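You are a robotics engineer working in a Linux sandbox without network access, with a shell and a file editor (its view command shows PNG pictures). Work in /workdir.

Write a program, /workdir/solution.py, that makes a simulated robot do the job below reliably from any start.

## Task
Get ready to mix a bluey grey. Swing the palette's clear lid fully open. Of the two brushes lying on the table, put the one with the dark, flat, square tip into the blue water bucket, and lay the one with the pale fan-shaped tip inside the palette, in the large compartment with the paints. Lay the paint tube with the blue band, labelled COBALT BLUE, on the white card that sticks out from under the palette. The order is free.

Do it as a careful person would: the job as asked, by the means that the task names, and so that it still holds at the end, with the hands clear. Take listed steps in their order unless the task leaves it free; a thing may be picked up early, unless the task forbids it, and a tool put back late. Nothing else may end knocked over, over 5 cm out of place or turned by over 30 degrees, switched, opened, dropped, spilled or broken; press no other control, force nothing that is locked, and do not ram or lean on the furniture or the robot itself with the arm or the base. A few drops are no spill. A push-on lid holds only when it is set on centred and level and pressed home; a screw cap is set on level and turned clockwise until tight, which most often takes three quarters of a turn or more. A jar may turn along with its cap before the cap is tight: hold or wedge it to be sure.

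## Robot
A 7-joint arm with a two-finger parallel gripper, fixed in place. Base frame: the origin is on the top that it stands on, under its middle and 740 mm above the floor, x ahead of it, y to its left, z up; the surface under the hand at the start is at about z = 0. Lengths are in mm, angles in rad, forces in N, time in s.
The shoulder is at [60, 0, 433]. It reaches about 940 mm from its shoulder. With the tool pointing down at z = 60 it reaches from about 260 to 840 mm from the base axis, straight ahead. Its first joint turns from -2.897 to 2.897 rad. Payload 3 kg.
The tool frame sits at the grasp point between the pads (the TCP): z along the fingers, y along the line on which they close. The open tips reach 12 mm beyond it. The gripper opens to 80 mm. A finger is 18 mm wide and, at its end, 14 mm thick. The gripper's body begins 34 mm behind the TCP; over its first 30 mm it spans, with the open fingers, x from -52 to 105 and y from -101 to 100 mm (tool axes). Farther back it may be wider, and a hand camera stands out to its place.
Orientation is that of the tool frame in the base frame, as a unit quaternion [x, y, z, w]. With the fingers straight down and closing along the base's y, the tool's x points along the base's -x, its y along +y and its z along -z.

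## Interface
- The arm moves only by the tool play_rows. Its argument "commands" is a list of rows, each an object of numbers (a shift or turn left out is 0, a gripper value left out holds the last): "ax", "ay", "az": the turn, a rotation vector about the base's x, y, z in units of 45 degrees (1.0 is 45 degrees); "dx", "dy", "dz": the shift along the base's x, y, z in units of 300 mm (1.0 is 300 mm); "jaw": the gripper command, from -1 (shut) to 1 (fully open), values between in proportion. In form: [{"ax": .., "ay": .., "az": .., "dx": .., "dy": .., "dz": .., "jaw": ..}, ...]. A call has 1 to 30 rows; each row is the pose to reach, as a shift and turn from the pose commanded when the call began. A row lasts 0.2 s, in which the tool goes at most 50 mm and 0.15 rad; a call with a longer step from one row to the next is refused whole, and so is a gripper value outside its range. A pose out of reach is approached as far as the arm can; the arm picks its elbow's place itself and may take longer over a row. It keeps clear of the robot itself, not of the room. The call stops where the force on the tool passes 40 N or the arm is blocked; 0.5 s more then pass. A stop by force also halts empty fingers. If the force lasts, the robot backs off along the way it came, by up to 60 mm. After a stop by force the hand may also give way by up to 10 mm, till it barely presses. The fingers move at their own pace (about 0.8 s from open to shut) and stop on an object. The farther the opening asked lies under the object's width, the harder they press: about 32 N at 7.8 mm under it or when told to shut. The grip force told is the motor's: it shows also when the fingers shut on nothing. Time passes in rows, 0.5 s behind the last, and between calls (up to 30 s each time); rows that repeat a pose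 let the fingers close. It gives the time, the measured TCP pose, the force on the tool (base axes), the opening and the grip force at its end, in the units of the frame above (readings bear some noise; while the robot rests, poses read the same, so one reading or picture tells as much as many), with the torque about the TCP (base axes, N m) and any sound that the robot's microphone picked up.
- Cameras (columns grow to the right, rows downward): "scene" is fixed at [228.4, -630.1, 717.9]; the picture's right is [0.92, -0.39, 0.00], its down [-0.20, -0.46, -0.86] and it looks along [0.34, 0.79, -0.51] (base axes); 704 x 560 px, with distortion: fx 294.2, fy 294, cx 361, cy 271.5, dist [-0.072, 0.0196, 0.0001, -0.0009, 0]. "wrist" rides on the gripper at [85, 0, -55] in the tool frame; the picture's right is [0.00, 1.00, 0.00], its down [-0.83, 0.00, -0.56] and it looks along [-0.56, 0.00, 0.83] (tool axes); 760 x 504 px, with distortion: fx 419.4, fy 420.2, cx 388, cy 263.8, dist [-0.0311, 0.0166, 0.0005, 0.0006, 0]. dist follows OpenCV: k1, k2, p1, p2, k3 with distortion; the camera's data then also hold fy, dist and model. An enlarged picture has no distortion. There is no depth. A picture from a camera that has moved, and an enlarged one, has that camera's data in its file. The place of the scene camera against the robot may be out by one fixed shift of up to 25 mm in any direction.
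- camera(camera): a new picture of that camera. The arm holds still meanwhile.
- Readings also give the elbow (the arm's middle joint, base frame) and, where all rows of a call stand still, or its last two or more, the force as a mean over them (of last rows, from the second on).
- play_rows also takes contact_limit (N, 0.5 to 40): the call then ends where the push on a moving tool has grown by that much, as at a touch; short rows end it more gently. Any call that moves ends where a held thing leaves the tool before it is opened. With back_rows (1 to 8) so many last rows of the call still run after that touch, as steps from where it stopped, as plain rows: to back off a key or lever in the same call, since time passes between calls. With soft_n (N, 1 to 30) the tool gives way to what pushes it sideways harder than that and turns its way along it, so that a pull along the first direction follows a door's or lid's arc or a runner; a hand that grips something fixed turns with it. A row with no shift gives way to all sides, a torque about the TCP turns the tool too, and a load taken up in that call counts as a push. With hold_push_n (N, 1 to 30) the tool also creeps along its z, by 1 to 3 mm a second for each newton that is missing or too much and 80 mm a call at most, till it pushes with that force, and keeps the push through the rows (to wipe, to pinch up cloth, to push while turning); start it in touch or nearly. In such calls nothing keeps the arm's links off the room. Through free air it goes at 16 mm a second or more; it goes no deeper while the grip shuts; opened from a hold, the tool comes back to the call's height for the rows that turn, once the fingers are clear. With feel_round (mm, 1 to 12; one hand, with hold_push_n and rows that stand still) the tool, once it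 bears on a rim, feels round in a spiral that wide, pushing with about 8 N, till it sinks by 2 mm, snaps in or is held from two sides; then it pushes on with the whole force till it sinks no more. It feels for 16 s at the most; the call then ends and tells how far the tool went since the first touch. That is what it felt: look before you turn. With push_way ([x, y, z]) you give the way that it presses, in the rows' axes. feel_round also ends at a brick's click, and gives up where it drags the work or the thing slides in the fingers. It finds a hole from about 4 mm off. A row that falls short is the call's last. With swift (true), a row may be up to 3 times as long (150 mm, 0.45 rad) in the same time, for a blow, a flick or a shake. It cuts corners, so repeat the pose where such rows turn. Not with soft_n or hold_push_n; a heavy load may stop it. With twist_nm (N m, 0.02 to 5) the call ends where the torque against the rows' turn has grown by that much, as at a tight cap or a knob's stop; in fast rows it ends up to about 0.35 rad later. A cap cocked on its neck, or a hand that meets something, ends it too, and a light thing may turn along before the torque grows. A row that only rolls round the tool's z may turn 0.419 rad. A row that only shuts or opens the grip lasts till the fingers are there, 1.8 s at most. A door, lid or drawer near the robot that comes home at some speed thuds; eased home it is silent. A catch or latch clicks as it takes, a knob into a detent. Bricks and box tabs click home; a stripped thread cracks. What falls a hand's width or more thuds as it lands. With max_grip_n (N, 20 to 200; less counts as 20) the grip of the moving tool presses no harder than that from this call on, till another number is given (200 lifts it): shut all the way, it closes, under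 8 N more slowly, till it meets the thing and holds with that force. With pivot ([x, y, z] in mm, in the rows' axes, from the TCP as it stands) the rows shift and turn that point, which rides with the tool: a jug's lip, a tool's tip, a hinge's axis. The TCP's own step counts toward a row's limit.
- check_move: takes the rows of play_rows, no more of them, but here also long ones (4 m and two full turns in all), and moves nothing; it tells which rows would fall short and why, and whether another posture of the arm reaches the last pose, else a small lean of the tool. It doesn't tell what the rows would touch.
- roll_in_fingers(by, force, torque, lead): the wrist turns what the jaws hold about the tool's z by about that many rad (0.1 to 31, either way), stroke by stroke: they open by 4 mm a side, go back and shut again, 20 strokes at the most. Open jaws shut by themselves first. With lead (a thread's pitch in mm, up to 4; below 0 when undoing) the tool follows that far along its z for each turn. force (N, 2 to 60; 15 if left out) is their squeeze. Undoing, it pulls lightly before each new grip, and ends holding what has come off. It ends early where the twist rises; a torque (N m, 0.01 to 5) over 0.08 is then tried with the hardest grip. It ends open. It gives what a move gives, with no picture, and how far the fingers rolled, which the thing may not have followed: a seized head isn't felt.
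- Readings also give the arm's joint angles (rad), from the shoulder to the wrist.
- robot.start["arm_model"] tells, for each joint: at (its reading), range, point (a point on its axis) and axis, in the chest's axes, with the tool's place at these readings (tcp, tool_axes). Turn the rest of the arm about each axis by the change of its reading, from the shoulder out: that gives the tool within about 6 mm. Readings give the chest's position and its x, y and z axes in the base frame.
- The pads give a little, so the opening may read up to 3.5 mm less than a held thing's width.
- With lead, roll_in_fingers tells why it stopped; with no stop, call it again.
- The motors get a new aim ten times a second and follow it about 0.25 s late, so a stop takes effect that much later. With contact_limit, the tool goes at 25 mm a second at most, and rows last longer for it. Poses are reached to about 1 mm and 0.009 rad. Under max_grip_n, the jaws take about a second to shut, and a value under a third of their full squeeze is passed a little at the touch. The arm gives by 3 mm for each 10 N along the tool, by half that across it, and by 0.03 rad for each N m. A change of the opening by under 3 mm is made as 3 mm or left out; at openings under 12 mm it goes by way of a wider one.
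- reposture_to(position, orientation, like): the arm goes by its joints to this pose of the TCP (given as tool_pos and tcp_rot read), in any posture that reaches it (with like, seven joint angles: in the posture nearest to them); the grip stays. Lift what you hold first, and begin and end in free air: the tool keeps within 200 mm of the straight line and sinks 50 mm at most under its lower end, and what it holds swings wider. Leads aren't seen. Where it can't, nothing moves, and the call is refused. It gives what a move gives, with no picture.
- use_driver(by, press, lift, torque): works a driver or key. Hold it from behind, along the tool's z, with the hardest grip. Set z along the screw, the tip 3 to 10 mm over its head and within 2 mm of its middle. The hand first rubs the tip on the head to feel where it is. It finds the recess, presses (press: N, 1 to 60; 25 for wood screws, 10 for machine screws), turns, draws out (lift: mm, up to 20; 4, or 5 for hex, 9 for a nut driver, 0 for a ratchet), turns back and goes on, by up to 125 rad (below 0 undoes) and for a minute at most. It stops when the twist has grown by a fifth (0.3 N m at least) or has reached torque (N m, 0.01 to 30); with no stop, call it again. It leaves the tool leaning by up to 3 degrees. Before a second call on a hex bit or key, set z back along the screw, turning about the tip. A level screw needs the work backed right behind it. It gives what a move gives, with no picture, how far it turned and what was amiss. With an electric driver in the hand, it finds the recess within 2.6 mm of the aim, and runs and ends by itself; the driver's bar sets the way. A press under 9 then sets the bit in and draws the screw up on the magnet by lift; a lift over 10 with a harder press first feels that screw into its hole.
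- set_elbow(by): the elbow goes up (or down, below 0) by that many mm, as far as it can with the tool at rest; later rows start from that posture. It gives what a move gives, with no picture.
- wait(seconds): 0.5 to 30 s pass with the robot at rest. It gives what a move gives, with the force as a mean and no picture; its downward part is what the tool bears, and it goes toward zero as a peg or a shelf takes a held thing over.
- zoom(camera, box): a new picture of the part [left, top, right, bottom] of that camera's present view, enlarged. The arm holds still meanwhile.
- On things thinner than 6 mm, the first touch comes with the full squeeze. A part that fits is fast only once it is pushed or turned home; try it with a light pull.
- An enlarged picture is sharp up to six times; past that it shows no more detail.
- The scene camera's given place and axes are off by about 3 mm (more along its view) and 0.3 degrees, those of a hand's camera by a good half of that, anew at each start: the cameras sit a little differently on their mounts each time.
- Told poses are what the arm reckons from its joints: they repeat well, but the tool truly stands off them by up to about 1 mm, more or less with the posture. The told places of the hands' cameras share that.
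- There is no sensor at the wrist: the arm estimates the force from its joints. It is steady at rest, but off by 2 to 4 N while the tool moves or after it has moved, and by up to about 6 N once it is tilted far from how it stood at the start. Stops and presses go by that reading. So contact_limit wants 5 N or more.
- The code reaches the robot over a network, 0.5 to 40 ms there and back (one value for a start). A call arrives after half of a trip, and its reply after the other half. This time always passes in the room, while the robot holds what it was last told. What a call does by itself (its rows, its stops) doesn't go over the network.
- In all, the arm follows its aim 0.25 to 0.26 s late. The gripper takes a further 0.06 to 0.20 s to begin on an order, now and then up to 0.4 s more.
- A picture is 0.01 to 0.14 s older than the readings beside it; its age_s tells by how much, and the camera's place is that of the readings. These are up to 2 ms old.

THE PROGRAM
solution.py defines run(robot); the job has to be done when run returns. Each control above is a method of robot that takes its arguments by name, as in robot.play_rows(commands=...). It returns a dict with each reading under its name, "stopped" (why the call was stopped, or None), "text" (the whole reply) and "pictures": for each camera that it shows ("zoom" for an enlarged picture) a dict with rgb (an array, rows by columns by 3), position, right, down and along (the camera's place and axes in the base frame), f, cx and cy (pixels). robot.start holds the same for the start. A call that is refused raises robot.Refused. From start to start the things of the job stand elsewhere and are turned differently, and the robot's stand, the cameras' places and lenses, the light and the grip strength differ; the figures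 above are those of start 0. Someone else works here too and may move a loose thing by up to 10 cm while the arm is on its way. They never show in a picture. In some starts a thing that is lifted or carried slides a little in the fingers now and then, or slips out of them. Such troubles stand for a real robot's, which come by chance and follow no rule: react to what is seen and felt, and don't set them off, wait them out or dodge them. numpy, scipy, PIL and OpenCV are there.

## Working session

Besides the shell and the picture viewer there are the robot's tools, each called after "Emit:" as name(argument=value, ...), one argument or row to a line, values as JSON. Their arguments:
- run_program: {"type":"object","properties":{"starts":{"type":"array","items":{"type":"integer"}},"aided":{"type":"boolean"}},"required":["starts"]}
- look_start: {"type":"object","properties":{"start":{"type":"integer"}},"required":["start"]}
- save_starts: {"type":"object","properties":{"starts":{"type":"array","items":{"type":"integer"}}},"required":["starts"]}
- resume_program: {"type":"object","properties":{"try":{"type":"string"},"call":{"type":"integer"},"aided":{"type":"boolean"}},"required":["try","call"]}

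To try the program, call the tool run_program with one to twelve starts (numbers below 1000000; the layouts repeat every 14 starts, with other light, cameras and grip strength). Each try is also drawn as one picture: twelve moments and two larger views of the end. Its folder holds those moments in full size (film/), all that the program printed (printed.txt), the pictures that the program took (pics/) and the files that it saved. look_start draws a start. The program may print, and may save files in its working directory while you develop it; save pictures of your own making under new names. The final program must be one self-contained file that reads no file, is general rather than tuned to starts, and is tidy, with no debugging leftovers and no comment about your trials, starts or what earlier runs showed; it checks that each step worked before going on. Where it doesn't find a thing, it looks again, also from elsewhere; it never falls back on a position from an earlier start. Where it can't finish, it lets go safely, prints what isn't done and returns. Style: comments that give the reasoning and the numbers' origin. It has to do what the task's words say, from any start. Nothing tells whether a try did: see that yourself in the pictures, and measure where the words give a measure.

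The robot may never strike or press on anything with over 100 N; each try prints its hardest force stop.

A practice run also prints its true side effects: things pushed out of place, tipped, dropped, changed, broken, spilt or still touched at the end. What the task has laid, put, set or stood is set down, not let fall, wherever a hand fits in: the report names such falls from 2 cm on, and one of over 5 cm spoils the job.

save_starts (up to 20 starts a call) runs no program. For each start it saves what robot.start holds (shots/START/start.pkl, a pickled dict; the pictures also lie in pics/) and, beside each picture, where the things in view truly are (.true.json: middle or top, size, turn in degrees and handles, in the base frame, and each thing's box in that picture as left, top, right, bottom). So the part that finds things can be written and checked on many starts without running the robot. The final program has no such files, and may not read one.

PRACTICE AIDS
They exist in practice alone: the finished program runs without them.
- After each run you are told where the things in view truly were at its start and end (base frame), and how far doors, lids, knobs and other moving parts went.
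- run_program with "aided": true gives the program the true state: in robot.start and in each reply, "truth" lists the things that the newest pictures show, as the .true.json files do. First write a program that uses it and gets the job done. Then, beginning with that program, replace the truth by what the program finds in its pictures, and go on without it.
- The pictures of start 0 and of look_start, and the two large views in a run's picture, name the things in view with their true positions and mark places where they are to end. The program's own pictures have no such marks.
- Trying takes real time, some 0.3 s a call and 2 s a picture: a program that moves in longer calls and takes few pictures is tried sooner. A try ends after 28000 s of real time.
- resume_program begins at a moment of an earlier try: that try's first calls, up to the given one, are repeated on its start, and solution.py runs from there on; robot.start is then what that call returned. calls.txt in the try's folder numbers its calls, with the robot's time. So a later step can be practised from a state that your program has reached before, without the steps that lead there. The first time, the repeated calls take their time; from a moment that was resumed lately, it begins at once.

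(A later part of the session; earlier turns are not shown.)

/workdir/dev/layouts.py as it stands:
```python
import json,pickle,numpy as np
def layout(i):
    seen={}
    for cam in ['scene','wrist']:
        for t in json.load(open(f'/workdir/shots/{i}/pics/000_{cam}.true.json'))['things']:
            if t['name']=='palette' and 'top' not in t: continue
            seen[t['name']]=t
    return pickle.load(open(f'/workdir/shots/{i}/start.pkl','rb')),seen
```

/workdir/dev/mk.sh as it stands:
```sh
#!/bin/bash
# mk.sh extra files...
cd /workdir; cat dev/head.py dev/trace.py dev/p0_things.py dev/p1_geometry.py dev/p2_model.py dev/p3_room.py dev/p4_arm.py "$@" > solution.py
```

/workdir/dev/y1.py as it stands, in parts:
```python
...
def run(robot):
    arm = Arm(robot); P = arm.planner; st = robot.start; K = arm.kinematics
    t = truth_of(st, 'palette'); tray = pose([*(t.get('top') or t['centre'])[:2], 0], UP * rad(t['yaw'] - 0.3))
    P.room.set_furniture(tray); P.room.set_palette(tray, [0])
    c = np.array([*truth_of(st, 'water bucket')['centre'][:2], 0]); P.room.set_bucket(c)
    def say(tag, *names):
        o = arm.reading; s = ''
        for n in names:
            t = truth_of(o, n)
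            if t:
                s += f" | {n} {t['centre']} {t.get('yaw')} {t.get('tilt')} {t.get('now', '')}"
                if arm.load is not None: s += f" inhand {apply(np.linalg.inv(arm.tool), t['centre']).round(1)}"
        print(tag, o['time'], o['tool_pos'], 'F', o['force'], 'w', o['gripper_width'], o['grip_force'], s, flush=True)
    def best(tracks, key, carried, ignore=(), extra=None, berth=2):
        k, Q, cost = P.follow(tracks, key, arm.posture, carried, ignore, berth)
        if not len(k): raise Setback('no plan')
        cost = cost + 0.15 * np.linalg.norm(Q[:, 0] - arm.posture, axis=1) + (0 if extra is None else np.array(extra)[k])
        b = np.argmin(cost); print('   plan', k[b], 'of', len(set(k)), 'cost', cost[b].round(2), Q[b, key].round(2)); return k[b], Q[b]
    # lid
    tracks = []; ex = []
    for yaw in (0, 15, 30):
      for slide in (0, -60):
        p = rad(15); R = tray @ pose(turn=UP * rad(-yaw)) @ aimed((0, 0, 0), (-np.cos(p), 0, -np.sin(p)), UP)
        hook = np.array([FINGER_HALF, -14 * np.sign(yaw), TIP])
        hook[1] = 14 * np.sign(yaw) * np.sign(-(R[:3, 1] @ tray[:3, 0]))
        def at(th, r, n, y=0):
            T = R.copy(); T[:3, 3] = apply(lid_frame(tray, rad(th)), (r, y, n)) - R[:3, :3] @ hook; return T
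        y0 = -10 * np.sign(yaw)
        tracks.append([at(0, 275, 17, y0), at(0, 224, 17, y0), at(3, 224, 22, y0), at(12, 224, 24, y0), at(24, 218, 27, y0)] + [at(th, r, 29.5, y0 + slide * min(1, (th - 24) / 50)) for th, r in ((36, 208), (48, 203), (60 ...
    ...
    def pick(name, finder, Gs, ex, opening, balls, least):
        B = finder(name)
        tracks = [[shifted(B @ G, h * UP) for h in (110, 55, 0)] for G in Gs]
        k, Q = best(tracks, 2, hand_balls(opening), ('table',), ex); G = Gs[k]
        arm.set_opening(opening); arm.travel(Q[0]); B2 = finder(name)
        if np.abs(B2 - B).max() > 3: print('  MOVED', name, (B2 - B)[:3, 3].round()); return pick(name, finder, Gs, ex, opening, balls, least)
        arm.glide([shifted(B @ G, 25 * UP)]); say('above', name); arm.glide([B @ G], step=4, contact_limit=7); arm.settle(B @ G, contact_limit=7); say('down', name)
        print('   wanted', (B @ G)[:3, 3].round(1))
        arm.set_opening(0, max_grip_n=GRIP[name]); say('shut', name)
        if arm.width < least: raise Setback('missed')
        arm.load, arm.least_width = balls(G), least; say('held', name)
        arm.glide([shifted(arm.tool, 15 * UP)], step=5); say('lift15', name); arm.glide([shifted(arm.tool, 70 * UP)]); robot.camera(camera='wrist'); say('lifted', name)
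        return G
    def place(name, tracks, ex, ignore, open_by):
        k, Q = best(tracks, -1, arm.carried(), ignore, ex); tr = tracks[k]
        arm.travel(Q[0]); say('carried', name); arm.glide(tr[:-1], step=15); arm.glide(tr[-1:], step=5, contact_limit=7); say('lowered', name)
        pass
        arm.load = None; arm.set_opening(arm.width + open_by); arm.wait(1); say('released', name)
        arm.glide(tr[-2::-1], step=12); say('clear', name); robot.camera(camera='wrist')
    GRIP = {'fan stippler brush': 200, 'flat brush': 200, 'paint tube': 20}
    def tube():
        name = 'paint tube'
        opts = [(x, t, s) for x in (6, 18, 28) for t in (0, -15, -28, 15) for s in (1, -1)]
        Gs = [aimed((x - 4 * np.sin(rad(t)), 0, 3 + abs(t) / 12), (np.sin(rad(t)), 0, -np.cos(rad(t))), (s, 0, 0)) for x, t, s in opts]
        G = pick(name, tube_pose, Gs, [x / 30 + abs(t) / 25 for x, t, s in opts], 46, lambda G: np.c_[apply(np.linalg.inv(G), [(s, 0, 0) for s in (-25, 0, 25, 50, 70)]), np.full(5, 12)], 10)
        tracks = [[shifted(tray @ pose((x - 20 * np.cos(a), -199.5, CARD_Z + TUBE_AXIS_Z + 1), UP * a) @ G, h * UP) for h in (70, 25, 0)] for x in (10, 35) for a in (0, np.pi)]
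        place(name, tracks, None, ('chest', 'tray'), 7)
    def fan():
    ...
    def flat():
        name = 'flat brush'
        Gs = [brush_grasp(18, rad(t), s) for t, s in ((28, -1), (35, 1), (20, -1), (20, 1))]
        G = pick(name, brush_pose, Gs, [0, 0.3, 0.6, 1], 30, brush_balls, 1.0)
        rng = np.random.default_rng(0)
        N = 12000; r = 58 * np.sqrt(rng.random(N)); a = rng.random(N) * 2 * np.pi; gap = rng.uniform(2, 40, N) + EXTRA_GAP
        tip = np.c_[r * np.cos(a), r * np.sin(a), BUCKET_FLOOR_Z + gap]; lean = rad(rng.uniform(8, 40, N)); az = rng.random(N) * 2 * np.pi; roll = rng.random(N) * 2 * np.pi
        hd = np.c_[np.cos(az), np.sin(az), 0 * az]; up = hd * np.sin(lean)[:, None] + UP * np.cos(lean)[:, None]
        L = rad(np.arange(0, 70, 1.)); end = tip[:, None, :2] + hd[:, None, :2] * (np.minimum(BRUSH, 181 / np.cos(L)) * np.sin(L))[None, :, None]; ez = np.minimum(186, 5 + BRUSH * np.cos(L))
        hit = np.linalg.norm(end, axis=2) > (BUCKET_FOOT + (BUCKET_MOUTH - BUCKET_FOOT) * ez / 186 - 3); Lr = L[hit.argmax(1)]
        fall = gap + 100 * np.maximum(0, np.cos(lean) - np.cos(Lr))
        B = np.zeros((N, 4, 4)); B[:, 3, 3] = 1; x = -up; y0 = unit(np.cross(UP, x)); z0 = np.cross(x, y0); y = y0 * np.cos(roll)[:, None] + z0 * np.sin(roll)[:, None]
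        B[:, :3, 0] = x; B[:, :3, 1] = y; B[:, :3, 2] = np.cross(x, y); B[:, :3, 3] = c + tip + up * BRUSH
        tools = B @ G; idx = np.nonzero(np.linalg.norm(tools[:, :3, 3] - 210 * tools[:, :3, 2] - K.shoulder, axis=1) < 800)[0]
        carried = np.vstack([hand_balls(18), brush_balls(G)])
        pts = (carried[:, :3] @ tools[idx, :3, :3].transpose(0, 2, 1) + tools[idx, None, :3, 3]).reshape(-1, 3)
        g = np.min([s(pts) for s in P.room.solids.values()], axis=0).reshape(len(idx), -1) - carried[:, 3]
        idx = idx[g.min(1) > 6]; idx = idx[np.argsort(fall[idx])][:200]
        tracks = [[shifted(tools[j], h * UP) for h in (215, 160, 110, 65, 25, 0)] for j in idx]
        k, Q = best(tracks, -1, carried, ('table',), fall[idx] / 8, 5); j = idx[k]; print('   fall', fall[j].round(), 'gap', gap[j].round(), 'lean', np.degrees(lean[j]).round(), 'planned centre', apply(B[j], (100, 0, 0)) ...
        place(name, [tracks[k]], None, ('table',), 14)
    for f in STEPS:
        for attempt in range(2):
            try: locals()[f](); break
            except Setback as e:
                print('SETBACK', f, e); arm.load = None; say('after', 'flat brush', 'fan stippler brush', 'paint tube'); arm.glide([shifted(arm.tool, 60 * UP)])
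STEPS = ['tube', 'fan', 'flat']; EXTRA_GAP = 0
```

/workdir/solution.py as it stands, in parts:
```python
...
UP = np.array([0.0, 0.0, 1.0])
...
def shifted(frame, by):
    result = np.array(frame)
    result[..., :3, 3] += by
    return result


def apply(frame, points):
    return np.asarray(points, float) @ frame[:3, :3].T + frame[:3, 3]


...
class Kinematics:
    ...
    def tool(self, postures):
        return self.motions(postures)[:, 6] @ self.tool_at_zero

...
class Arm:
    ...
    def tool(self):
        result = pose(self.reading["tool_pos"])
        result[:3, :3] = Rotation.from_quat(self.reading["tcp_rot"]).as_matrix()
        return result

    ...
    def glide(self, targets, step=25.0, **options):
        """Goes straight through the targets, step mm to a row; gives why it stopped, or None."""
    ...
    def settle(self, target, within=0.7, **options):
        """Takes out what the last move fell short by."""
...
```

View /workdir/start0/pics/000_scene.png

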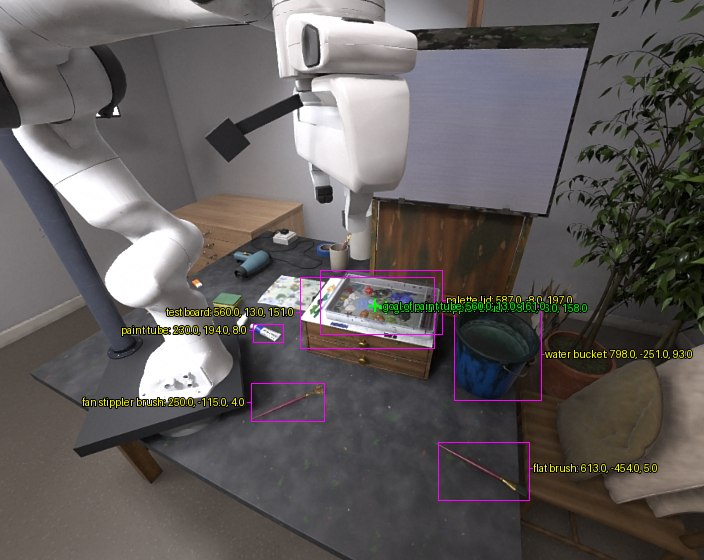

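View /workdir/start0/pics/000_wrist.png

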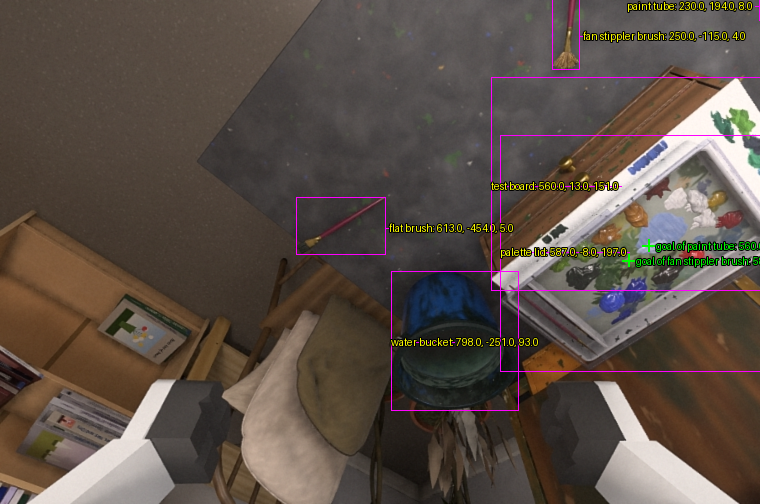

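```bash
cd /workdir; cat > tmp/lay.py <<'E'
import sys; sys.path.insert(0,'dev')
from layouts import *
for i in range(14):
    st,T=layout(i)
    p=T['palette']; c=np.array((p.get('top') or p['centre'])[:2]); a=np.radians(p['yaw']-.3); M=np.array([[np.cos(a),np.sin(a)],[-np.sin(a),np.cos(a)]])
    s=f"{i:2d} pal {c} {p['yaw']:.0f} base_uv {(M@(-c)).round()}"
    for n in ['water bucket','flat brush','fan stippler brush','paint tube']:
        if n in T:
            t=T[n]; q=np.array(t['centre'][:2]); s+=f" | {n[:4]} {q} y{t.get('yaw')} uv{(M@(q-c)).round()} r{np.hypot(q[0]-60,q[1]):.0f}"
    print(s.replace('. ',' ').replace('.]',']'))
E
python3 tmp/lay.py; cut -c1-200 runs/010_start1/printed.txt | grep -v '^  !' | sed -n 14,40p; cat shots/11/pics/000_scene.true.json | head -c 2500
```

```text
 0 pal [588  -6] -130 base_uv [ 376 -452] | wate [ 798 -251] y-124.0 uv[ 51 319] r780 | flat [ 613 -454] y-56.0 uv[326 309] r715 | fan  [ 250 -115] y7.0 uv[ 302 -187] r222 | pain [230 194] y-135.0 uv[  79 -402] r258
 1 pal [624 -41] -130 base_uv [ 372 -502] | wate [ 878 -218] y-139.0 uv[-29 308] r847 | flat [ 519 -379] y119.0 uv[326 139] r595 | fan  [ 155 -175] y-116.0 uv[ 406 -271] r199 | pain [265 159] y-135.0 uv[  80 -403] r259
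 2 pal [624 -41] -130 base_uv [ 372 -502] | wate [ 882 -201] y-130.0 uv[-45 300] r846 | flat [ 657 -518] y17.0 uv[342 334] r790 | fan  [ 390 -350] y53.0 uv[387  21] r481 | pain [265 159] y-135.0 uv[  80 -403] r259
 3 pal [ 412 -471] -175 base_uv [ 372 -503] | wate [ 481 -766] y-175.0 uv[-45 300] r874 | flat [  87 -666] y175.0 uv[340 168] r667 | fan  [  -3 -326] y66.0 uv[ 402 -179] r332 | pain [300 -76] y-180.0 uv[  79 -403] r252
 4 pal [624 -41] -130 base_uv [ 372 -502] | wate [ 882 -201] y-130.0 uv[-45 300] r846 | flat [ 674 -498] y-179.0 uv[316 334] r791 | fan  [ 212 -271] y45.0 uv[ 442 -165] r311 | pain [265 159] y-135.0 uv[  80 -403] r259
 5 pal [ 412 -471] -175 base_uv [ 372 -503] | wate [ 342 -774] y-88.0 uv[ 95 296] r824 | flat [  91 -551] y148.0 uv[326  53] r552 | fan  [  94 -311] y171.0 uv[ 304 -186] r313 | pain [300 -76] y-180.0 uv[  79 -403] r252
 6 pal [624 -41] -130 base_uv [ 372 -502] | wate [ 882 -201] y-130.0 uv[-45 300] r846 | flat [ 633 -358] y-53.0 uv[236 212] r676 | fan  [ 285 -152] y168.0 uv[ 304 -187] r272 | pain [265 159] y-135.0 uv[  80 -403] r259
 7 pal [588  -6] -130 base_uv [ 376 -452] | wate [ 846 -166] y-130.0 uv[-45 300] r803 | flat [ 453 -403] y88.0 uv[390 154] r563 | fan  [ 265 -165] y31.0 uv[ 330 -144] r263 | pain [230 194] y-135.0 uv[  79 -402] r258
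 8 pal [624 -41] -130 base_uv [ 372 -502] | wate [ 819 -281] y52.0 uv[ 57 304] r809 | flat [ 649 -427] y-49.0 uv[278 269] r727 | fan  [ 216 -254] y-50.0 uv[ 426 -173] r298 | pain [265 159] y-135.0 uv[  80 -403] r259
 9 pal [ 412 -470] -175 base_uv [ 372 -502] | wate [ 444 -782] y177.0 uv[ -6 314] r871 | flat [  75 -511] y-136.0 uv[339  13] r511 | fan  [  66 -317] y-98.0 uv[ 332 -181] r317 | pain [300 -75] y-180.0 uv[  79 -403] r251
10 pal [ 412 -571] -175 base_uv [ 364 -603] | wate [ 481 -866] y-175.0 uv[-45 300] r963 | flat [  90 -623] y-41.0 uv[325  25] r624 | fan  [  73 -281] y152.0 uv[ 314 -317] r281 | pain [ 300 -176] y-180.0 uv[  79 -403] r298
11 pal [ 836 -253] -130 base_uv [ 348 -801] | wate [1094 -413] y-130.0 uv[-45 300] r1113 | flat [ 686 -467] y-178.0 uv[260  24] r781 | fan  [ 328 -399] y20.0 uv[ 440 -293] r481 | pain [477 -53] y-135.0 uv[  80 -403] r420
12 pal [624 -41] -130 base_uv [ 372 -502] | wate [ 891 -215] y-46.0 uv[-40 316] r858 | flat [ 503 -221] y-52.0 uv[216  24] r495 | fan  [ 356 -302] y-150.0 uv[372 -36] r423 | pain [265 159] y-135.0 uv[  80 -403] r259
13 pal [420 412] -85 base_uv [ 376 -452] | wate [727 518] y-3.0 uv[-80 315] r845 | flat [423 173] y15.0 uv[238 -17] r402 | fan  [279  24] y-176.0 uv[ 375 -172] r220 | pain [ 25 300] y-90.0 uv[  79 -403] r302
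   plan 1 of 4 cost 0.89 [ 0.18  0.19 -0.01  2.71  0.    0.25 -0.7 ]
carried 41.4 [456.2, 69.2, 239.3] F [-1.6, 0.0, -0.4] w 25.8 17.7  | paint tube [469.0, 85.0, 232.0] -40.0 82  inhand [-20.3   0.5   7.4]
lowered 44.4 [456.5, 70.3, 168.7] F [-0.4, -0.4, -0.3] w 25.8 17.7  | paint tube [469.0, 86.0, 161.0] -40.0 82  inhand [-20.    0.5   7.8]
released 46.8 [456.4, 70.3, 168.7] F [-0.3, -0.4, 0.2] w 32.8 0.1  | paint tube [468.0, 86.0, 161.0] -40.0 82 
clear 48.7 [455.8, 69.9, 239.8] F [0.3, -0.3, -1.0] w 32.8 0.0  | paint tube [468.0, 86.0, 161.0] -40.0 82 
   plan 12 of 3 cost 2.38 [-0.82  0.74 -0.14  2.57  2.64  0.19  1.6 ]
above 57.8 [139.1, -206.4, 37.2] F [-0.7, 0.9, 1.7] w 30.0 0.0  | fan stippler brush [110.0, -141.0, 4.0] -115.0 0 
down 59.7 [140.1, -206.7, 12.5] F [-0.4, 0.8, 0.6] w 30.0 0.1  | fan stippler brush [110.0, -141.0, 4.0] -115.0 0 
   wanted [ 139.7 -206.5   12.3]
shut 60.8 [140.1, -206.6, 12.5] F [-0.6, 0.6, 0.6] w 0.0 31.5  | fan stippler brush [110.0, -141.0, 4.0] -115.0 0 
SETBACK fan missed
after 60.8 [140.1, -206.6, 12.5] F [-0.6, 0.6, 0.6] w 0.0 31.5  | flat brush [519.0, -379.0, 5.0] 119.0 0  | fan stippler brush [110.0, -141.0, 4.0] -115.0 0  | paint tube [468.0, 86.0, 161.0] -40.0 8
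SETBACK fan no plan
after 61.9 [139.6, -206.4, 72.4] F [0.8, 0.0, 0.3] w 0.0 30.5  | flat brush [519.0, -379.0, 5.0] 119.0 0  | fan stippler brush [110.0, -141.0, 4.0] -115.0 0  | paint tube [468.0, 86.0, 161.0] -40.0 82
   plan 3 of 3 cost 1.59 [-0.72  1.24 -0.05  1.13  0.17  1.11  0.21]
above 70.7 [556.6, -446.2, 40.0] F [-2.4, -1.9, -0.3] w 30.0 0.1  | flat brush [519.0, -379.0, 5.0] 119.0 0 
down 74.3 [556.6, -446.7, 15.4] F [-1.2, -0.3, -0.1] w 30.0 0.2  | flat brush [519.0, -379.0, 5.0] 119.0 0 
   wanted [ 556.6 -446.9   14.7]
shut 75.4 [556.6, -446.7, 15.4] F [-0.9, -0.5, -0.5] w 4.8 40.5  | flat brush [519.0, -379.0, 5.0] 119.0 0 
held 75.4 [556.6, -446.7, 15.4] F [-0.9, -0.5, -0.5] w 4.8 40.5  | flat brush [519.0, -379.0, 5.0] 119.0 0  inhand [69.3  0.  36.1]
lift15 76.5 [556.0, -446.5, 29.8] F [-2.1, -0.6, -0.4] w 4.8 39.9  | flat brush [519.0, -379.0, 19.0] 119.0 0  inhand [68.7  0.5 36.3]
lifted 77.6 [555.8, -446.6, 100.1] F [0.1, -2.0, -1.0] w 4.8 40.4  | flat brush [519.0, -379.0, 90.0] 119.0 0  inhand [69.   0.7 35.6]
   plan 2 of 107 cost 3.38 [-0.59  1.34  0.57  0.9   0.69  0.7  -1.69]
   fall 13.0 gap 8.0 lean 11.0 planned centre [ 896. -167.  111.]
   plan 0 of 1 cost 1.48 [-0.59  1.34  0.57  0.9   0.69  0.7  -1.69]
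carried 83.2 [900.2, -169.1, 404.3] F [-0.8, -1.9, -0.2] w 4.8 39.8  | flat brush [894.0, -167.0, 326.0] -159.0 80  inhand [69.6  0.8 36.4]
lowered 88.5 [899.9, -169.4, 189.6] F [-2.1, -1.1, 0.6] w 4.8 39.9  | flat brush [893.0, -167.0, 112.0] -161.0 80  inhand [69.2  0.9 35.8]
{"time_s": 0.0, "things": [{"name": "palette lid", "centre": [834.0, -256.0, 197.0], "handles": [[758.0, -346.0, 194.0]], "moves": "turns", "axis": [-0.76, 0.65, 0.0], "pivot": [909.0, -167.0, 166.0], "now": 0.3, "shut_open": [0.0, 109.0], "box": [303, 221, 374, 264]}, {"name": "flat brush", "centre": [686.0, -467.0, 5.0], "size": [199.0, 19.0, 9.0], "yaw": -178.0, "tilt": 0, "foot_top_z": [-1.0, 10.0], "box": [379, 266, 417, 279]}, {"name": "water bucket", "centre": [1094.0, -413.0, 93.0], "size": [224.0, 219.0, 186.0], "yaw": -130.0, "tilt": 0, "foot_top_z": [0.0, 186.0], "box": [290, 210, 340, 252]}, {"name": "fan stippler brush", "centre": [328.0, -399.0, 4.0], "size": [201.0, 38.0, 8.0], "yaw": 20.0, "tilt": 0, "foot_top_z": [0.0, 9.0], "box": [441, 301, 497, 313]}, {"name": "palette", "top": [836.0, -253.0, 158.0], "size": [206.0, 304.0], "yaw": -130.0}, {"name": "paint tube", "centre": [477.0, -53.0, 8.0], "size": [39.0, 26.0, 112.0], "yaw": -135.0, "tilt": 82, "foot_top_z": [-12.0, 29.0], "box": [373, 331, 390, 353]}, {"name": "test board", "centre": [807.0, -234.0, 151.0], "size": [245.0, 385.0, 4.0], "yaw": -130.0, "tilt": 0, "foot_top_z": [149.0, 153.0], "box": [302, 233, 383, 283]}]}
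```

Emit:
look_start(
  start=11,
)

```text
time: 0.0
tool_pos: [352.5, -315.1, 563.0]
tcp_rot: [-0.001, 1.0, 0.0, 0.0]
force: [0.0, 0.0, 0.0]
torque: [0.0, 0.0, 0.0]
gripper_width: 79.9
grip_force: 0.1
joint angles: [-0.394, -0.442, -0.349, 2.154, -0.148, 1.408, -0.688]
elbow: [-10.9, -0.9, 751.9]
chest position: [-0.2, -0.1, 433.1]
chest axes: [[1.0, 0.0002, 0.0], [-0.0002, 1.0, 0.0], [0.0, 0.0, 1.0]]
pictures: runs/011_start11/pics/000_scene.png, runs/011_start11/pics/000_wrist.png
```

View /workdir/runs/011_start11/pics/000_scene.png

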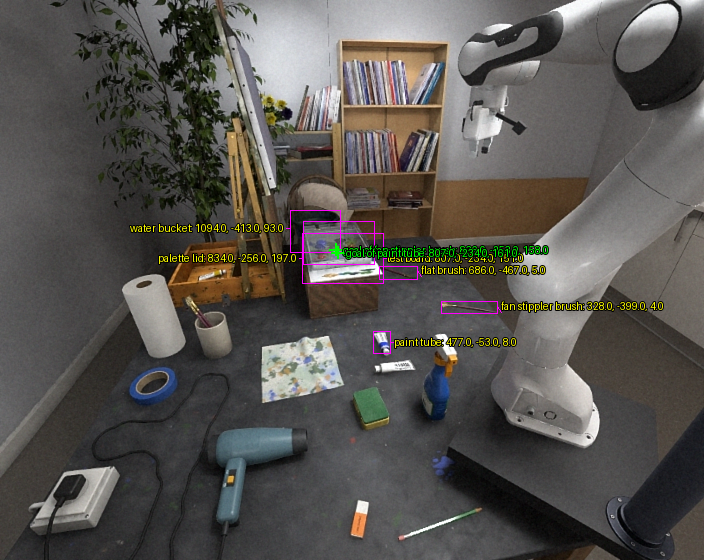

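View /workdir/runs/011_start11/pics/000_wrist.png

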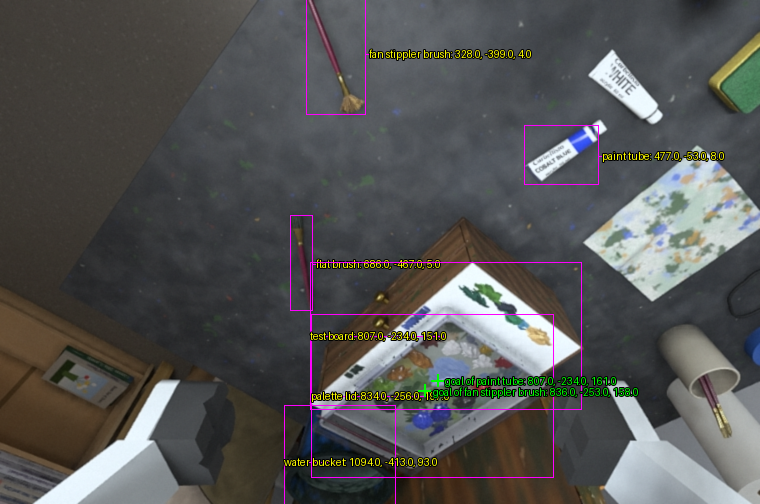

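```bash
cd /workdir; cat > dev/trace.py <<'E'
KNOWN = {'stopped', 'text', 'time', 'tool_pos', 'tcp_rot', 'force', 'torque', 'gripper_width', 'grip_force', 'joint angles', 'elbow', 'chest position', 'chest axes', 'truth', 'pictures', 'arm_model', 'stops so far'}
LOG = open('log.txt', 'w'); SEEN = {}; INHAND = {}; TRUTH = {}
def log(*a): print(*a, file=LOG, flush=True)
def note_truth(o):
    for t in o.get('truth', []):
        if 'centre' in t: TRUTH[t['name']] = t
def trace(arm, o):
    extra = {k: v for k, v in o.items() if k not in KNOWN and not k.startswith(('joints allow', 'mean force', 'stopped in'))}
    if o['stopped'] or extra:
        log('  !', o['time'], (o['stopped'] or '')[:70], str(extra)[:150], o['tool_pos'], o['force'], o['gripper_width'])
    note_truth(o)
    for t in o.get('truth', []):
        n = t['name']
        if 'centre' not in t or n == 'palette lid': continue
        c = np.array(t['centre']); loc = apply(np.linalg.inv(arm.tool), c)
        held = arm.load is not None and np.linalg.norm(loc) < 130 and n in ('flat brush', 'fan stippler brush', 'paint tube') and INHAND.get('name', n) == n
        if held:
            if 'name' in INHAND and np.linalg.norm(loc - INHAND['loc']) > 3:
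                log('  SLID', o['time'], n, INHAND['loc'].round(), '->', loc.round(), 'w', o['gripper_width'], 'z', o['tool_pos'][2], 'tilt', t.get('tilt')); INHAND['loc'] = loc
            if 'name' not in INHAND: INHAND.update(name=n, loc=loc)
            SEEN[n] = c
        else:
            if n in SEEN and np.linalg.norm(c - SEEN[n]) > 6:
                log('  MOVE', o['time'], n, SEEN[n], '->', c, t.get('yaw'), t.get('tilt'), 'tool', o['tool_pos'], 'w', o['gripper_width']); SEEN[n] = c
            SEEN.setdefault(n, c)
    if arm.load is None: INHAND.clear()
def truth_of(o, name):
    for t in o.get('truth', []):
        if t['name'] == name and 'centre' in t: return t
    for t in o.get('truth', []):
        if t['name'] == name: return t
E
python3 - <<'E'
s=open('/workdir/dev/y1.py').read()
s=s.replace("print(tag, o['time']","if tag in ('shut','released','88'): log(tag, o['time']").replace(", s, flush=True)",", s)")
s=s.replace("print('   plan'","(lambda *a:0)('   plan'").replace("print('  MOVED'","log('  MOVED'").replace("        print('   wanted', (B @ G)[:3, 3].round(1))\n","").replace("print('   fall'","log('   fall'").replace("print('SETBACK'","log('SETBACK'")
s=s.replace("arm.glide([B @ G], step=4, contact_limit=7); arm.settle(B @ G, contact_limit=7); say('down', name)",
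"""
        if 'brush' in name:
            r = arm.glide([shifted(B @ G, -3 * UP)], step=3, contact_limit=6); z = arm.tool[2, 3]; f = arm.reading['force']
            arm.glide([shifted(B @ G, (z - (B @ G)[2, 3] + 1.0) * UP)], step=3); log('   touch', bool(r), round(z - (B @ G)[2, 3], 1), f, 'then', round(arm.tool[2, 3] - z, 1), arm.reading['force'])
        else: arm.glide([B @ G], step=4, contact_limit=7)""")
s=s.replace("for attempt in range(2)","for attempt in range(3)").replace("yaw in (0, 15, 30)","yaw in (0, 15, 30, 45, 60)")
s=s.replace("if arm.width < least:","if arm.width < least or arm.reading['grip_force'] < 8:")
open('/workdir/dev/y1.py','w').write(s)
E
sed -i 's/EXTRA_GAP = 0/EXTRA_GAP = 90/' dev/y1.py; dev/mk.sh dev/y1.py; python3 -c "import ast;ast.parse(open('solution.py').read())"
```

```text
(no output)
```

Emit:
run_program(
  starts=[14,16,17,20,22,23],
  aided=true,
)

```text
start 14: the program ran to its end; ended at 112 s after 74 calls; force stops 0; side effects: none; picture: runs/012_start14/film.png
truly, at the start (base frame, mm): palette lid middle [587.0, -8.0, 197.0], turned to 0.3 degrees (shut 0.0, open 109.0); flat brush middle [613.0, -454.0, 5.0], turned -56.0 degrees; water bucket middle [798.0, -251.0, 93.0], turned -124.0 degrees; fan stippler brush middle [250.0, -115.0, 4.0], turned 7.0 degrees; palette top [588.0, -6.0, 158.0], turned -130.0 degrees; paint tube middle [230.0, 194.0, 8.0], turned -135.0 degrees; test board middle [560.0, 13.0, 151.0], turned -130.0 degrees
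truly, at the end (base frame, mm): palette lid middle [705.0, 132.0, 265.0], turned to 109.0 degrees (shut 0.0, open 109.0); water bucket middle [798.0, -251.0, 93.0], turned -124.0 degrees; fan stippler brush middle [569.0, 0.0, 163.0], turned 141.0 degrees; palette top [588.0, -6.0, 158.0], turned -130.0 degrees; paint tube middle [417.0, 101.0, 161.0], turned -40.0 degrees; test board middle [560.0, 13.0, 151.0], turned -130.0 degrees; rigger brush middle [684.0, -103.0, 174.0], turned 50.0 degrees; detail brush middle [697.0, -103.0, 161.0], turned 50.0 degrees; round brush middle [684.0, -88.0, 161.0], turned 50.0 degrees; bucket handle middle [867.0, -298.0, 110.0], turned to -36.0 degrees (shut -36.0, open 100.0); easel frame middle [865.0, 96.0, 537.0], turned to 0.0 degrees (shut 0.0, open 7.0); palette middle [588.0, -6.0, 169.0], turned -130.0 degrees; canvas middle [856.0, 73.0, 638.0], turned -130.0 degrees
truly, parts that move: palette lid turns from 0 (shut) to 109 (open) degrees: 0.3 at the start, 0.3 to 109 on the way, 109 at the end; upper paint drawer slides from 0 (shut) to 155 (open) mm: 0 at the start, 0 to 0 on the way, 0 at the end; lower paint drawer slides from 0 (shut) to 155 (open) mm: 0 at the start, 0 to 0 on the way, 0 at the end; bucket handle turns from -36 (shut) to 100 (open) degrees: -36 at the start, -36 to -36 on the way, -36 at the end; easel frame turns from 0 (shut) to 7 (open) degrees: 0 at the start, 0 to 0 on the way, 0 at the end

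start 16: the program ran to its end; ended at 110 s after 76 calls; force stops 0; side effects: none; picture: runs/012_start16/film.png
truly, at the start (base frame, mm): palette lid middle [622.0, -44.0, 197.0], turned to 0.3 degrees (shut 0.0, open 109.0); flat brush middle [657.0, -518.0, 5.0], turned 17.0 degrees; water bucket middle [882.0, -201.0, 93.0], turned -130.0 degrees; fan stippler brush middle [390.0, -350.0, 4.0], turned 53.0 degrees; palette top [624.0, -41.0, 158.0], turned -130.0 degrees; paint tube middle [265.0, 159.0, 8.0], turned -135.0 degrees; test board middle [595.0, -22.0, 151.0], turned -130.0 degrees; palette middle [624.0, -41.0, 169.0], turned -130.0 degrees; rigger brush middle [720.0, -137.0, 187.0], turned 50.0 degrees
truly, at the end (base frame, mm): palette lid middle [740.0, 96.0, 265.0], turned to 109.0 degrees (shut 0.0, open 109.0); water bucket middle [882.0, -201.0, 93.0], turned -130.0 degrees; fan stippler brush middle [605.0, -35.0, 163.0], turned 142.0 degrees; palette top [624.0, -41.0, 158.0], turned -130.0 degrees; paint tube middle [470.0, 86.0, 161.0], turned -40.0 degrees; test board middle [595.0, -22.0, 151.0], turned -130.0 degrees; easel frame middle [900.0, 61.0, 537.0], turned to 0.0 degrees (shut 0.0, open 7.0); bucket handle middle [945.0, -255.0, 110.0], turned to -36.0 degrees (shut -36.0, open 100.0); canvas middle [892.0, 38.0, 638.0], turned -130.0 degrees; rigger brush middle [719.0, -138.0, 174.0], turned 50.0 degrees; detail brush middle [732.0, -139.0, 161.0], turned 50.0 degrees; round brush middle [719.0, -123.0, 161.0], turned 50.0 degrees
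truly, parts that move: palette lid turns from 0 (shut) to 109 (open) degrees: 0.3 at the start, 0.3 to 109 on the way, 109 at the end; upper paint drawer slides from 0 (shut) to 155 (open) mm: 0 at the start, 0 to 0 on the way, 0 at the end; lower paint drawer slides from 0 (shut) to 155 (open) mm: 0 at the start, 0 to 0 on the way, 0 at the end; bucket handle turns from -36 (shut) to 100 (open) degrees: -36 at the start, -36 to -36 on the way, -36 at the end; strut wing nut turns from 0 (shut) to 180 (open) degrees: 0 at the start, 0 to 0 on the way, 0 at the end; easel frame turns from 0 (shut) to 7 (open) degrees: 0 at the start, 0 to 0 on the way, 0 at the end; water mister trigger turns from 0 (shut) to 20 (open) degrees: -0 at the start, -0 to -0 on the way, -0 at the end

start 17: the program ran to its end; ended at 95 s after 74 calls; force stops 0; side effects: rigger was pushed out of place; fan stippler was dropped, not set down; picture: runs/012_start17/film.png
truly, at the start (base frame, mm): palette lid middle [409.0, -471.0, 197.0], turned to 0.3 degrees (shut 0.0, open 109.0); flat brush middle [87.0, -666.0, 5.0], turned 175.0 degrees; water bucket middle [481.0, -766.0, 93.0], turned -175.0 degrees; fan stippler brush middle [-3.0, -326.0, 4.0], turned 66.0 degrees; palette top [412.0, -470.0, 158.0], turned -175.0 degrees; paint tube middle [300.0, -75.0, 8.0], turned -180.0 degrees; test board middle [405.0, -437.0, 151.0], turned -175.0 degrees
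truly, at the end (base frame, mm): palette lid middle [600.0, -457.0, 268.0], turned to 106.2 degrees (shut 0.0, open 109.0); flat brush middle [87.0, -666.0, 5.0], turned 175.0 degrees; water bucket middle [481.0, -766.0, 93.0], turned -175.0 degrees; fan stippler brush middle [199.0, -367.0, 4.0], turned -66.0 degrees; palette top [425.0, -465.0, 158.0], turned -177.0 degrees; paint tube middle [354.0, -274.0, 161.0], turned 95.0 degrees; test board middle [405.0, -437.0, 151.0], turned -175.0 degrees; canvas middle [657.0, -604.0, 638.0], turned -175.0 degrees; easel frame middle [680.0, -594.0, 537.0], turned to 0.0 degrees (shut 0.0, open 7.0)
truly, parts that move: palette lid turns from 0 (shut) to 109 (open) degrees: 0.3 at the start, 0.3 to 109 on the way, 106.2 at the end; upper paint drawer slides from 0 (shut) to 155 (open) mm: 0 at the start, 0 to 0 on the way, 0 at the end; easel frame turns from 0 (shut) to 7 (open) degrees: 0 at the start, 0 to 0 on the way, 0 at the end; lower paint drawer slides from 0 (shut) to 155 (open) mm: 0 at the start, 0 to 0 on the way, 0 at the end; bucket handle turns from -36 (shut) to 100 (open) degrees: -36 at the start, -36 to -36 on the way, -36 at the end

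start 20: the program ran to its end; ended at 85 s after 61 calls; force stops 0; side effects: none; picture: runs/012_start20/film.png
truly, at the start (base frame, mm): palette lid middle [622.0, -43.0, 197.0], turned to 0.3 degrees (shut 0.0, open 109.0); flat brush middle [633.0, -358.0, 5.0], turned -53.0 degrees; water bucket middle [882.0, -201.0, 93.0], turned -130.0 degrees; fan stippler brush middle [285.0, -152.0, 4.0], turned 168.0 degrees; palette top [624.0, -41.0, 158.0], turned -130.0 degrees; paint tube middle [265.0, 159.0, 8.0], turned -135.0 degrees; test board middle [595.0, -22.0, 151.0], turned -130.0 degrees
truly, at the end (base frame, mm): palette lid middle [740.0, 96.0, 265.0], turned to 109.0 degrees (shut 0.0, open 109.0); flat brush middle [633.0, -358.0, 5.0], turned -53.0 degrees; water bucket middle [882.0, -201.0, 93.0], turned -130.0 degrees; fan stippler brush middle [602.0, -35.0, 164.0], turned -41.0 degrees; palette top [624.0, -41.0, 158.0], turned -130.0 degrees; paint tube middle [469.0, 84.0, 161.0], turned -40.0 degrees; test board middle [595.0, -22.0, 151.0], turned -130.0 degrees; palette middle [624.0, -41.0, 169.0], turned -130.0 degrees; rigger brush middle [720.0, -138.0, 174.0], turned 50.0 degrees; round brush middle [719.0, -123.0, 161.0], turned 50.0 degrees; detail brush middle [732.0, -138.0, 161.0], turned 50.0 degrees; easel frame middle [900.0, 61.0, 537.0], turned to 0.0 degrees (shut 0.0, open 7.0); tube cap middle [434.0, 43.0, 168.0], turned -40.0 degrees; upper paint drawer middle [583.0, -39.0, 95.0], slid to 0.0 (shut 0.0, open 155.0); canvas middle [892.0, 38.0, 638.0], turned -130.0 degrees; paint chest middle [605.0, -14.0, 74.0], turned -130.0 degrees
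truly, parts that move: palette lid turns from 0 (shut) to 109 (open) degrees: 0.3 at the start, 0.3 to 109 on the way, 109 at the end; upper paint drawer slides from 0 (shut) to 155 (open) mm: 0 at the start, 0 to 0 on the way, 0 at the end; lower paint drawer slides from 0 (shut) to 155 (open) mm: 0 at the start, 0 to 0 on the way, 0 at the end; bucket handle turns from -36 (shut) to 100 (open) degrees: -36 at the start, -36 to -36 on the way, -36 at the end; strut wing nut turns from 0 (shut) to 180 (open) degrees: 0 at the start, 0 to 0 on the way, 0 at the end; easel frame turns from 0 (shut) to 7 (open) degrees: 0 at the start, 0 to 0 on the way, 0 at the end

start 22: the program ran to its end; ended at 114 s after 77 calls; force stops 0; side effects: none; picture: runs/012_start22/film.png
truly, at the start (base frame, mm): palette lid middle [622.0, -44.0, 197.0], turned to 0.3 degrees (shut 0.0, open 109.0); flat brush middle [649.0, -427.0, 5.0], turned -49.0 degrees; water bucket middle [819.0, -281.0, 93.0], turned 51.0 degrees; fan stippler brush middle [216.0, -254.0, 4.0], turned -50.0 degrees; palette top [624.0, -41.0, 158.0], turned -130.0 degrees; paint tube middle [265.0, 159.0, 8.0], turned -135.0 degrees; test board middle [595.0, -22.0, 151.0], turned -130.0 degrees; canvas middle [892.0, 38.0, 638.0], turned -130.0 degrees; palette middle [624.0, -41.0, 169.0], turned -130.0 degrees; rigger brush middle [720.0, -137.0, 187.0], turned 50.0 degrees; easel frame middle [900.0, 61.0, 537.0], turned to 0.0 degrees (shut 0.0, open 7.0); round brush middle [719.0, -123.0, 161.0], turned 50.0 degrees; detail brush middle [732.0, -139.0, 161.0], turned 50.0 degrees
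truly, at the end (base frame, mm): palette lid middle [740.0, 96.0, 265.0], turned to 109.0 degrees (shut 0.0, open 109.0); water bucket middle [819.0, -281.0, 93.0], turned 52.0 degrees; fan stippler brush middle [603.0, -35.0, 164.0], turned -41.0 degrees; palette top [624.0, -41.0, 158.0], turned -130.0 degrees; paint tube middle [469.0, 85.0, 161.0], turned -40.0 degrees; test board middle [595.0, -22.0, 151.0], turned -130.0 degrees; easel frame middle [900.0, 61.0, 537.0], turned to 0.0 degrees (shut 0.0, open 7.0); canvas middle [892.0, 38.0, 638.0], turned -130.0 degrees; rigger brush middle [719.0, -138.0, 174.0], turned 50.0 degrees; detail brush middle [732.0, -139.0, 161.0], turned 50.0 degrees; round brush middle [719.0, -123.0, 161.0], turned 50.0 degrees; bucket handle middle [754.0, -230.0, 110.0], turned to -36.0 degrees (shut -36.0, open 100.0); palette middle [624.0, -41.0, 169.0], turned -130.0 degrees
truly, parts that move: palette lid turns from 0 (shut) to 109 (open) degrees: 0.3 at the start, 0.3 to 109 on the way, 109 at the end; easel frame turns from 0 (shut) to 7 (open) degrees: 0 at the start, 0 to 0 on the way, 0 at the end; upper paint drawer slides from 0 (shut) to 155 (open) mm: 0 at the start, 0 to 0 on the way, 0 at the end; lower paint drawer slides from 0 (shut) to 155 (open) mm: 0 at the start, 0 to 0 on the way, 0 at the end; bucket handle turns from -36 (shut) to 100 (open) degrees: -36 at the start, -36 to -36 on the way, -36 at the end

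start 23: the program ran to its end; ended at 145 s after 101 calls; force stops 0; side effects: none; picture: runs/012_start23/film.png
truly, at the start (base frame, mm): palette lid middle [409.0, -471.0, 197.0], turned to 0.3 degrees (shut 0.0, open 109.0); flat brush middle [75.0, -511.0, 5.0], turned -136.0 degrees; water bucket middle [444.0, -782.0, 93.0], turned 177.0 degrees; fan stippler brush middle [66.0, -317.0, 4.0], turned -98.0 degrees; palette top [412.0, -471.0, 158.0], turned -175.0 degrees; paint tube middle [300.0, -76.0, 8.0], turned -180.0 degrees; test board middle [405.0, -437.0, 151.0], turned -175.0 degrees; canvas middle [657.0, -604.0, 638.0], turned -175.0 degrees; easel frame middle [679.0, -594.0, 537.0], turned to 0.0 degrees (shut 0.0, open 7.0)
truly, at the end (base frame, mm): palette lid middle [592.0, -456.0, 265.0], turned to 109.0 degrees (shut 0.0, open 109.0); water bucket middle [444.0, -782.0, 93.0], turned 177.0 degrees; fan stippler brush middle [402.0, -452.0, 164.0], turned -86.0 degrees; palette top [412.0, -471.0, 158.0], turned -175.0 degrees; paint tube middle [396.0, -272.0, 161.0], turned -86.0 degrees; test board middle [405.0, -437.0, 151.0], turned -175.0 degrees; easel frame middle [679.0, -594.0, 537.0], turned to 0.0 degrees (shut 0.0, open 7.0); canvas middle [657.0, -604.0, 638.0], turned -175.0 degrees
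truly, parts that move: palette lid turns from 0 (shut) to 109 (open) degrees: 0.3 at the start, 0.3 to 109 on the way, 109 at the end; easel frame turns from 0 (shut) to 7 (open) degrees: 0 at the start, 0 to 0 on the way, 0 at the end; upper paint drawer slides from 0 (shut) to 155 (open) mm: 0 at the start, 0 to 0 on the way, 0 at the end; lower paint drawer slides from 0 (shut) to 155 (open) mm: 0 at the start, 0 to 0 on the way, 0 at the end; bucket handle turns from -36 (shut) to 100 (open) degrees: -36 at the start, -36 to -36 on the way, -36 at the end
```

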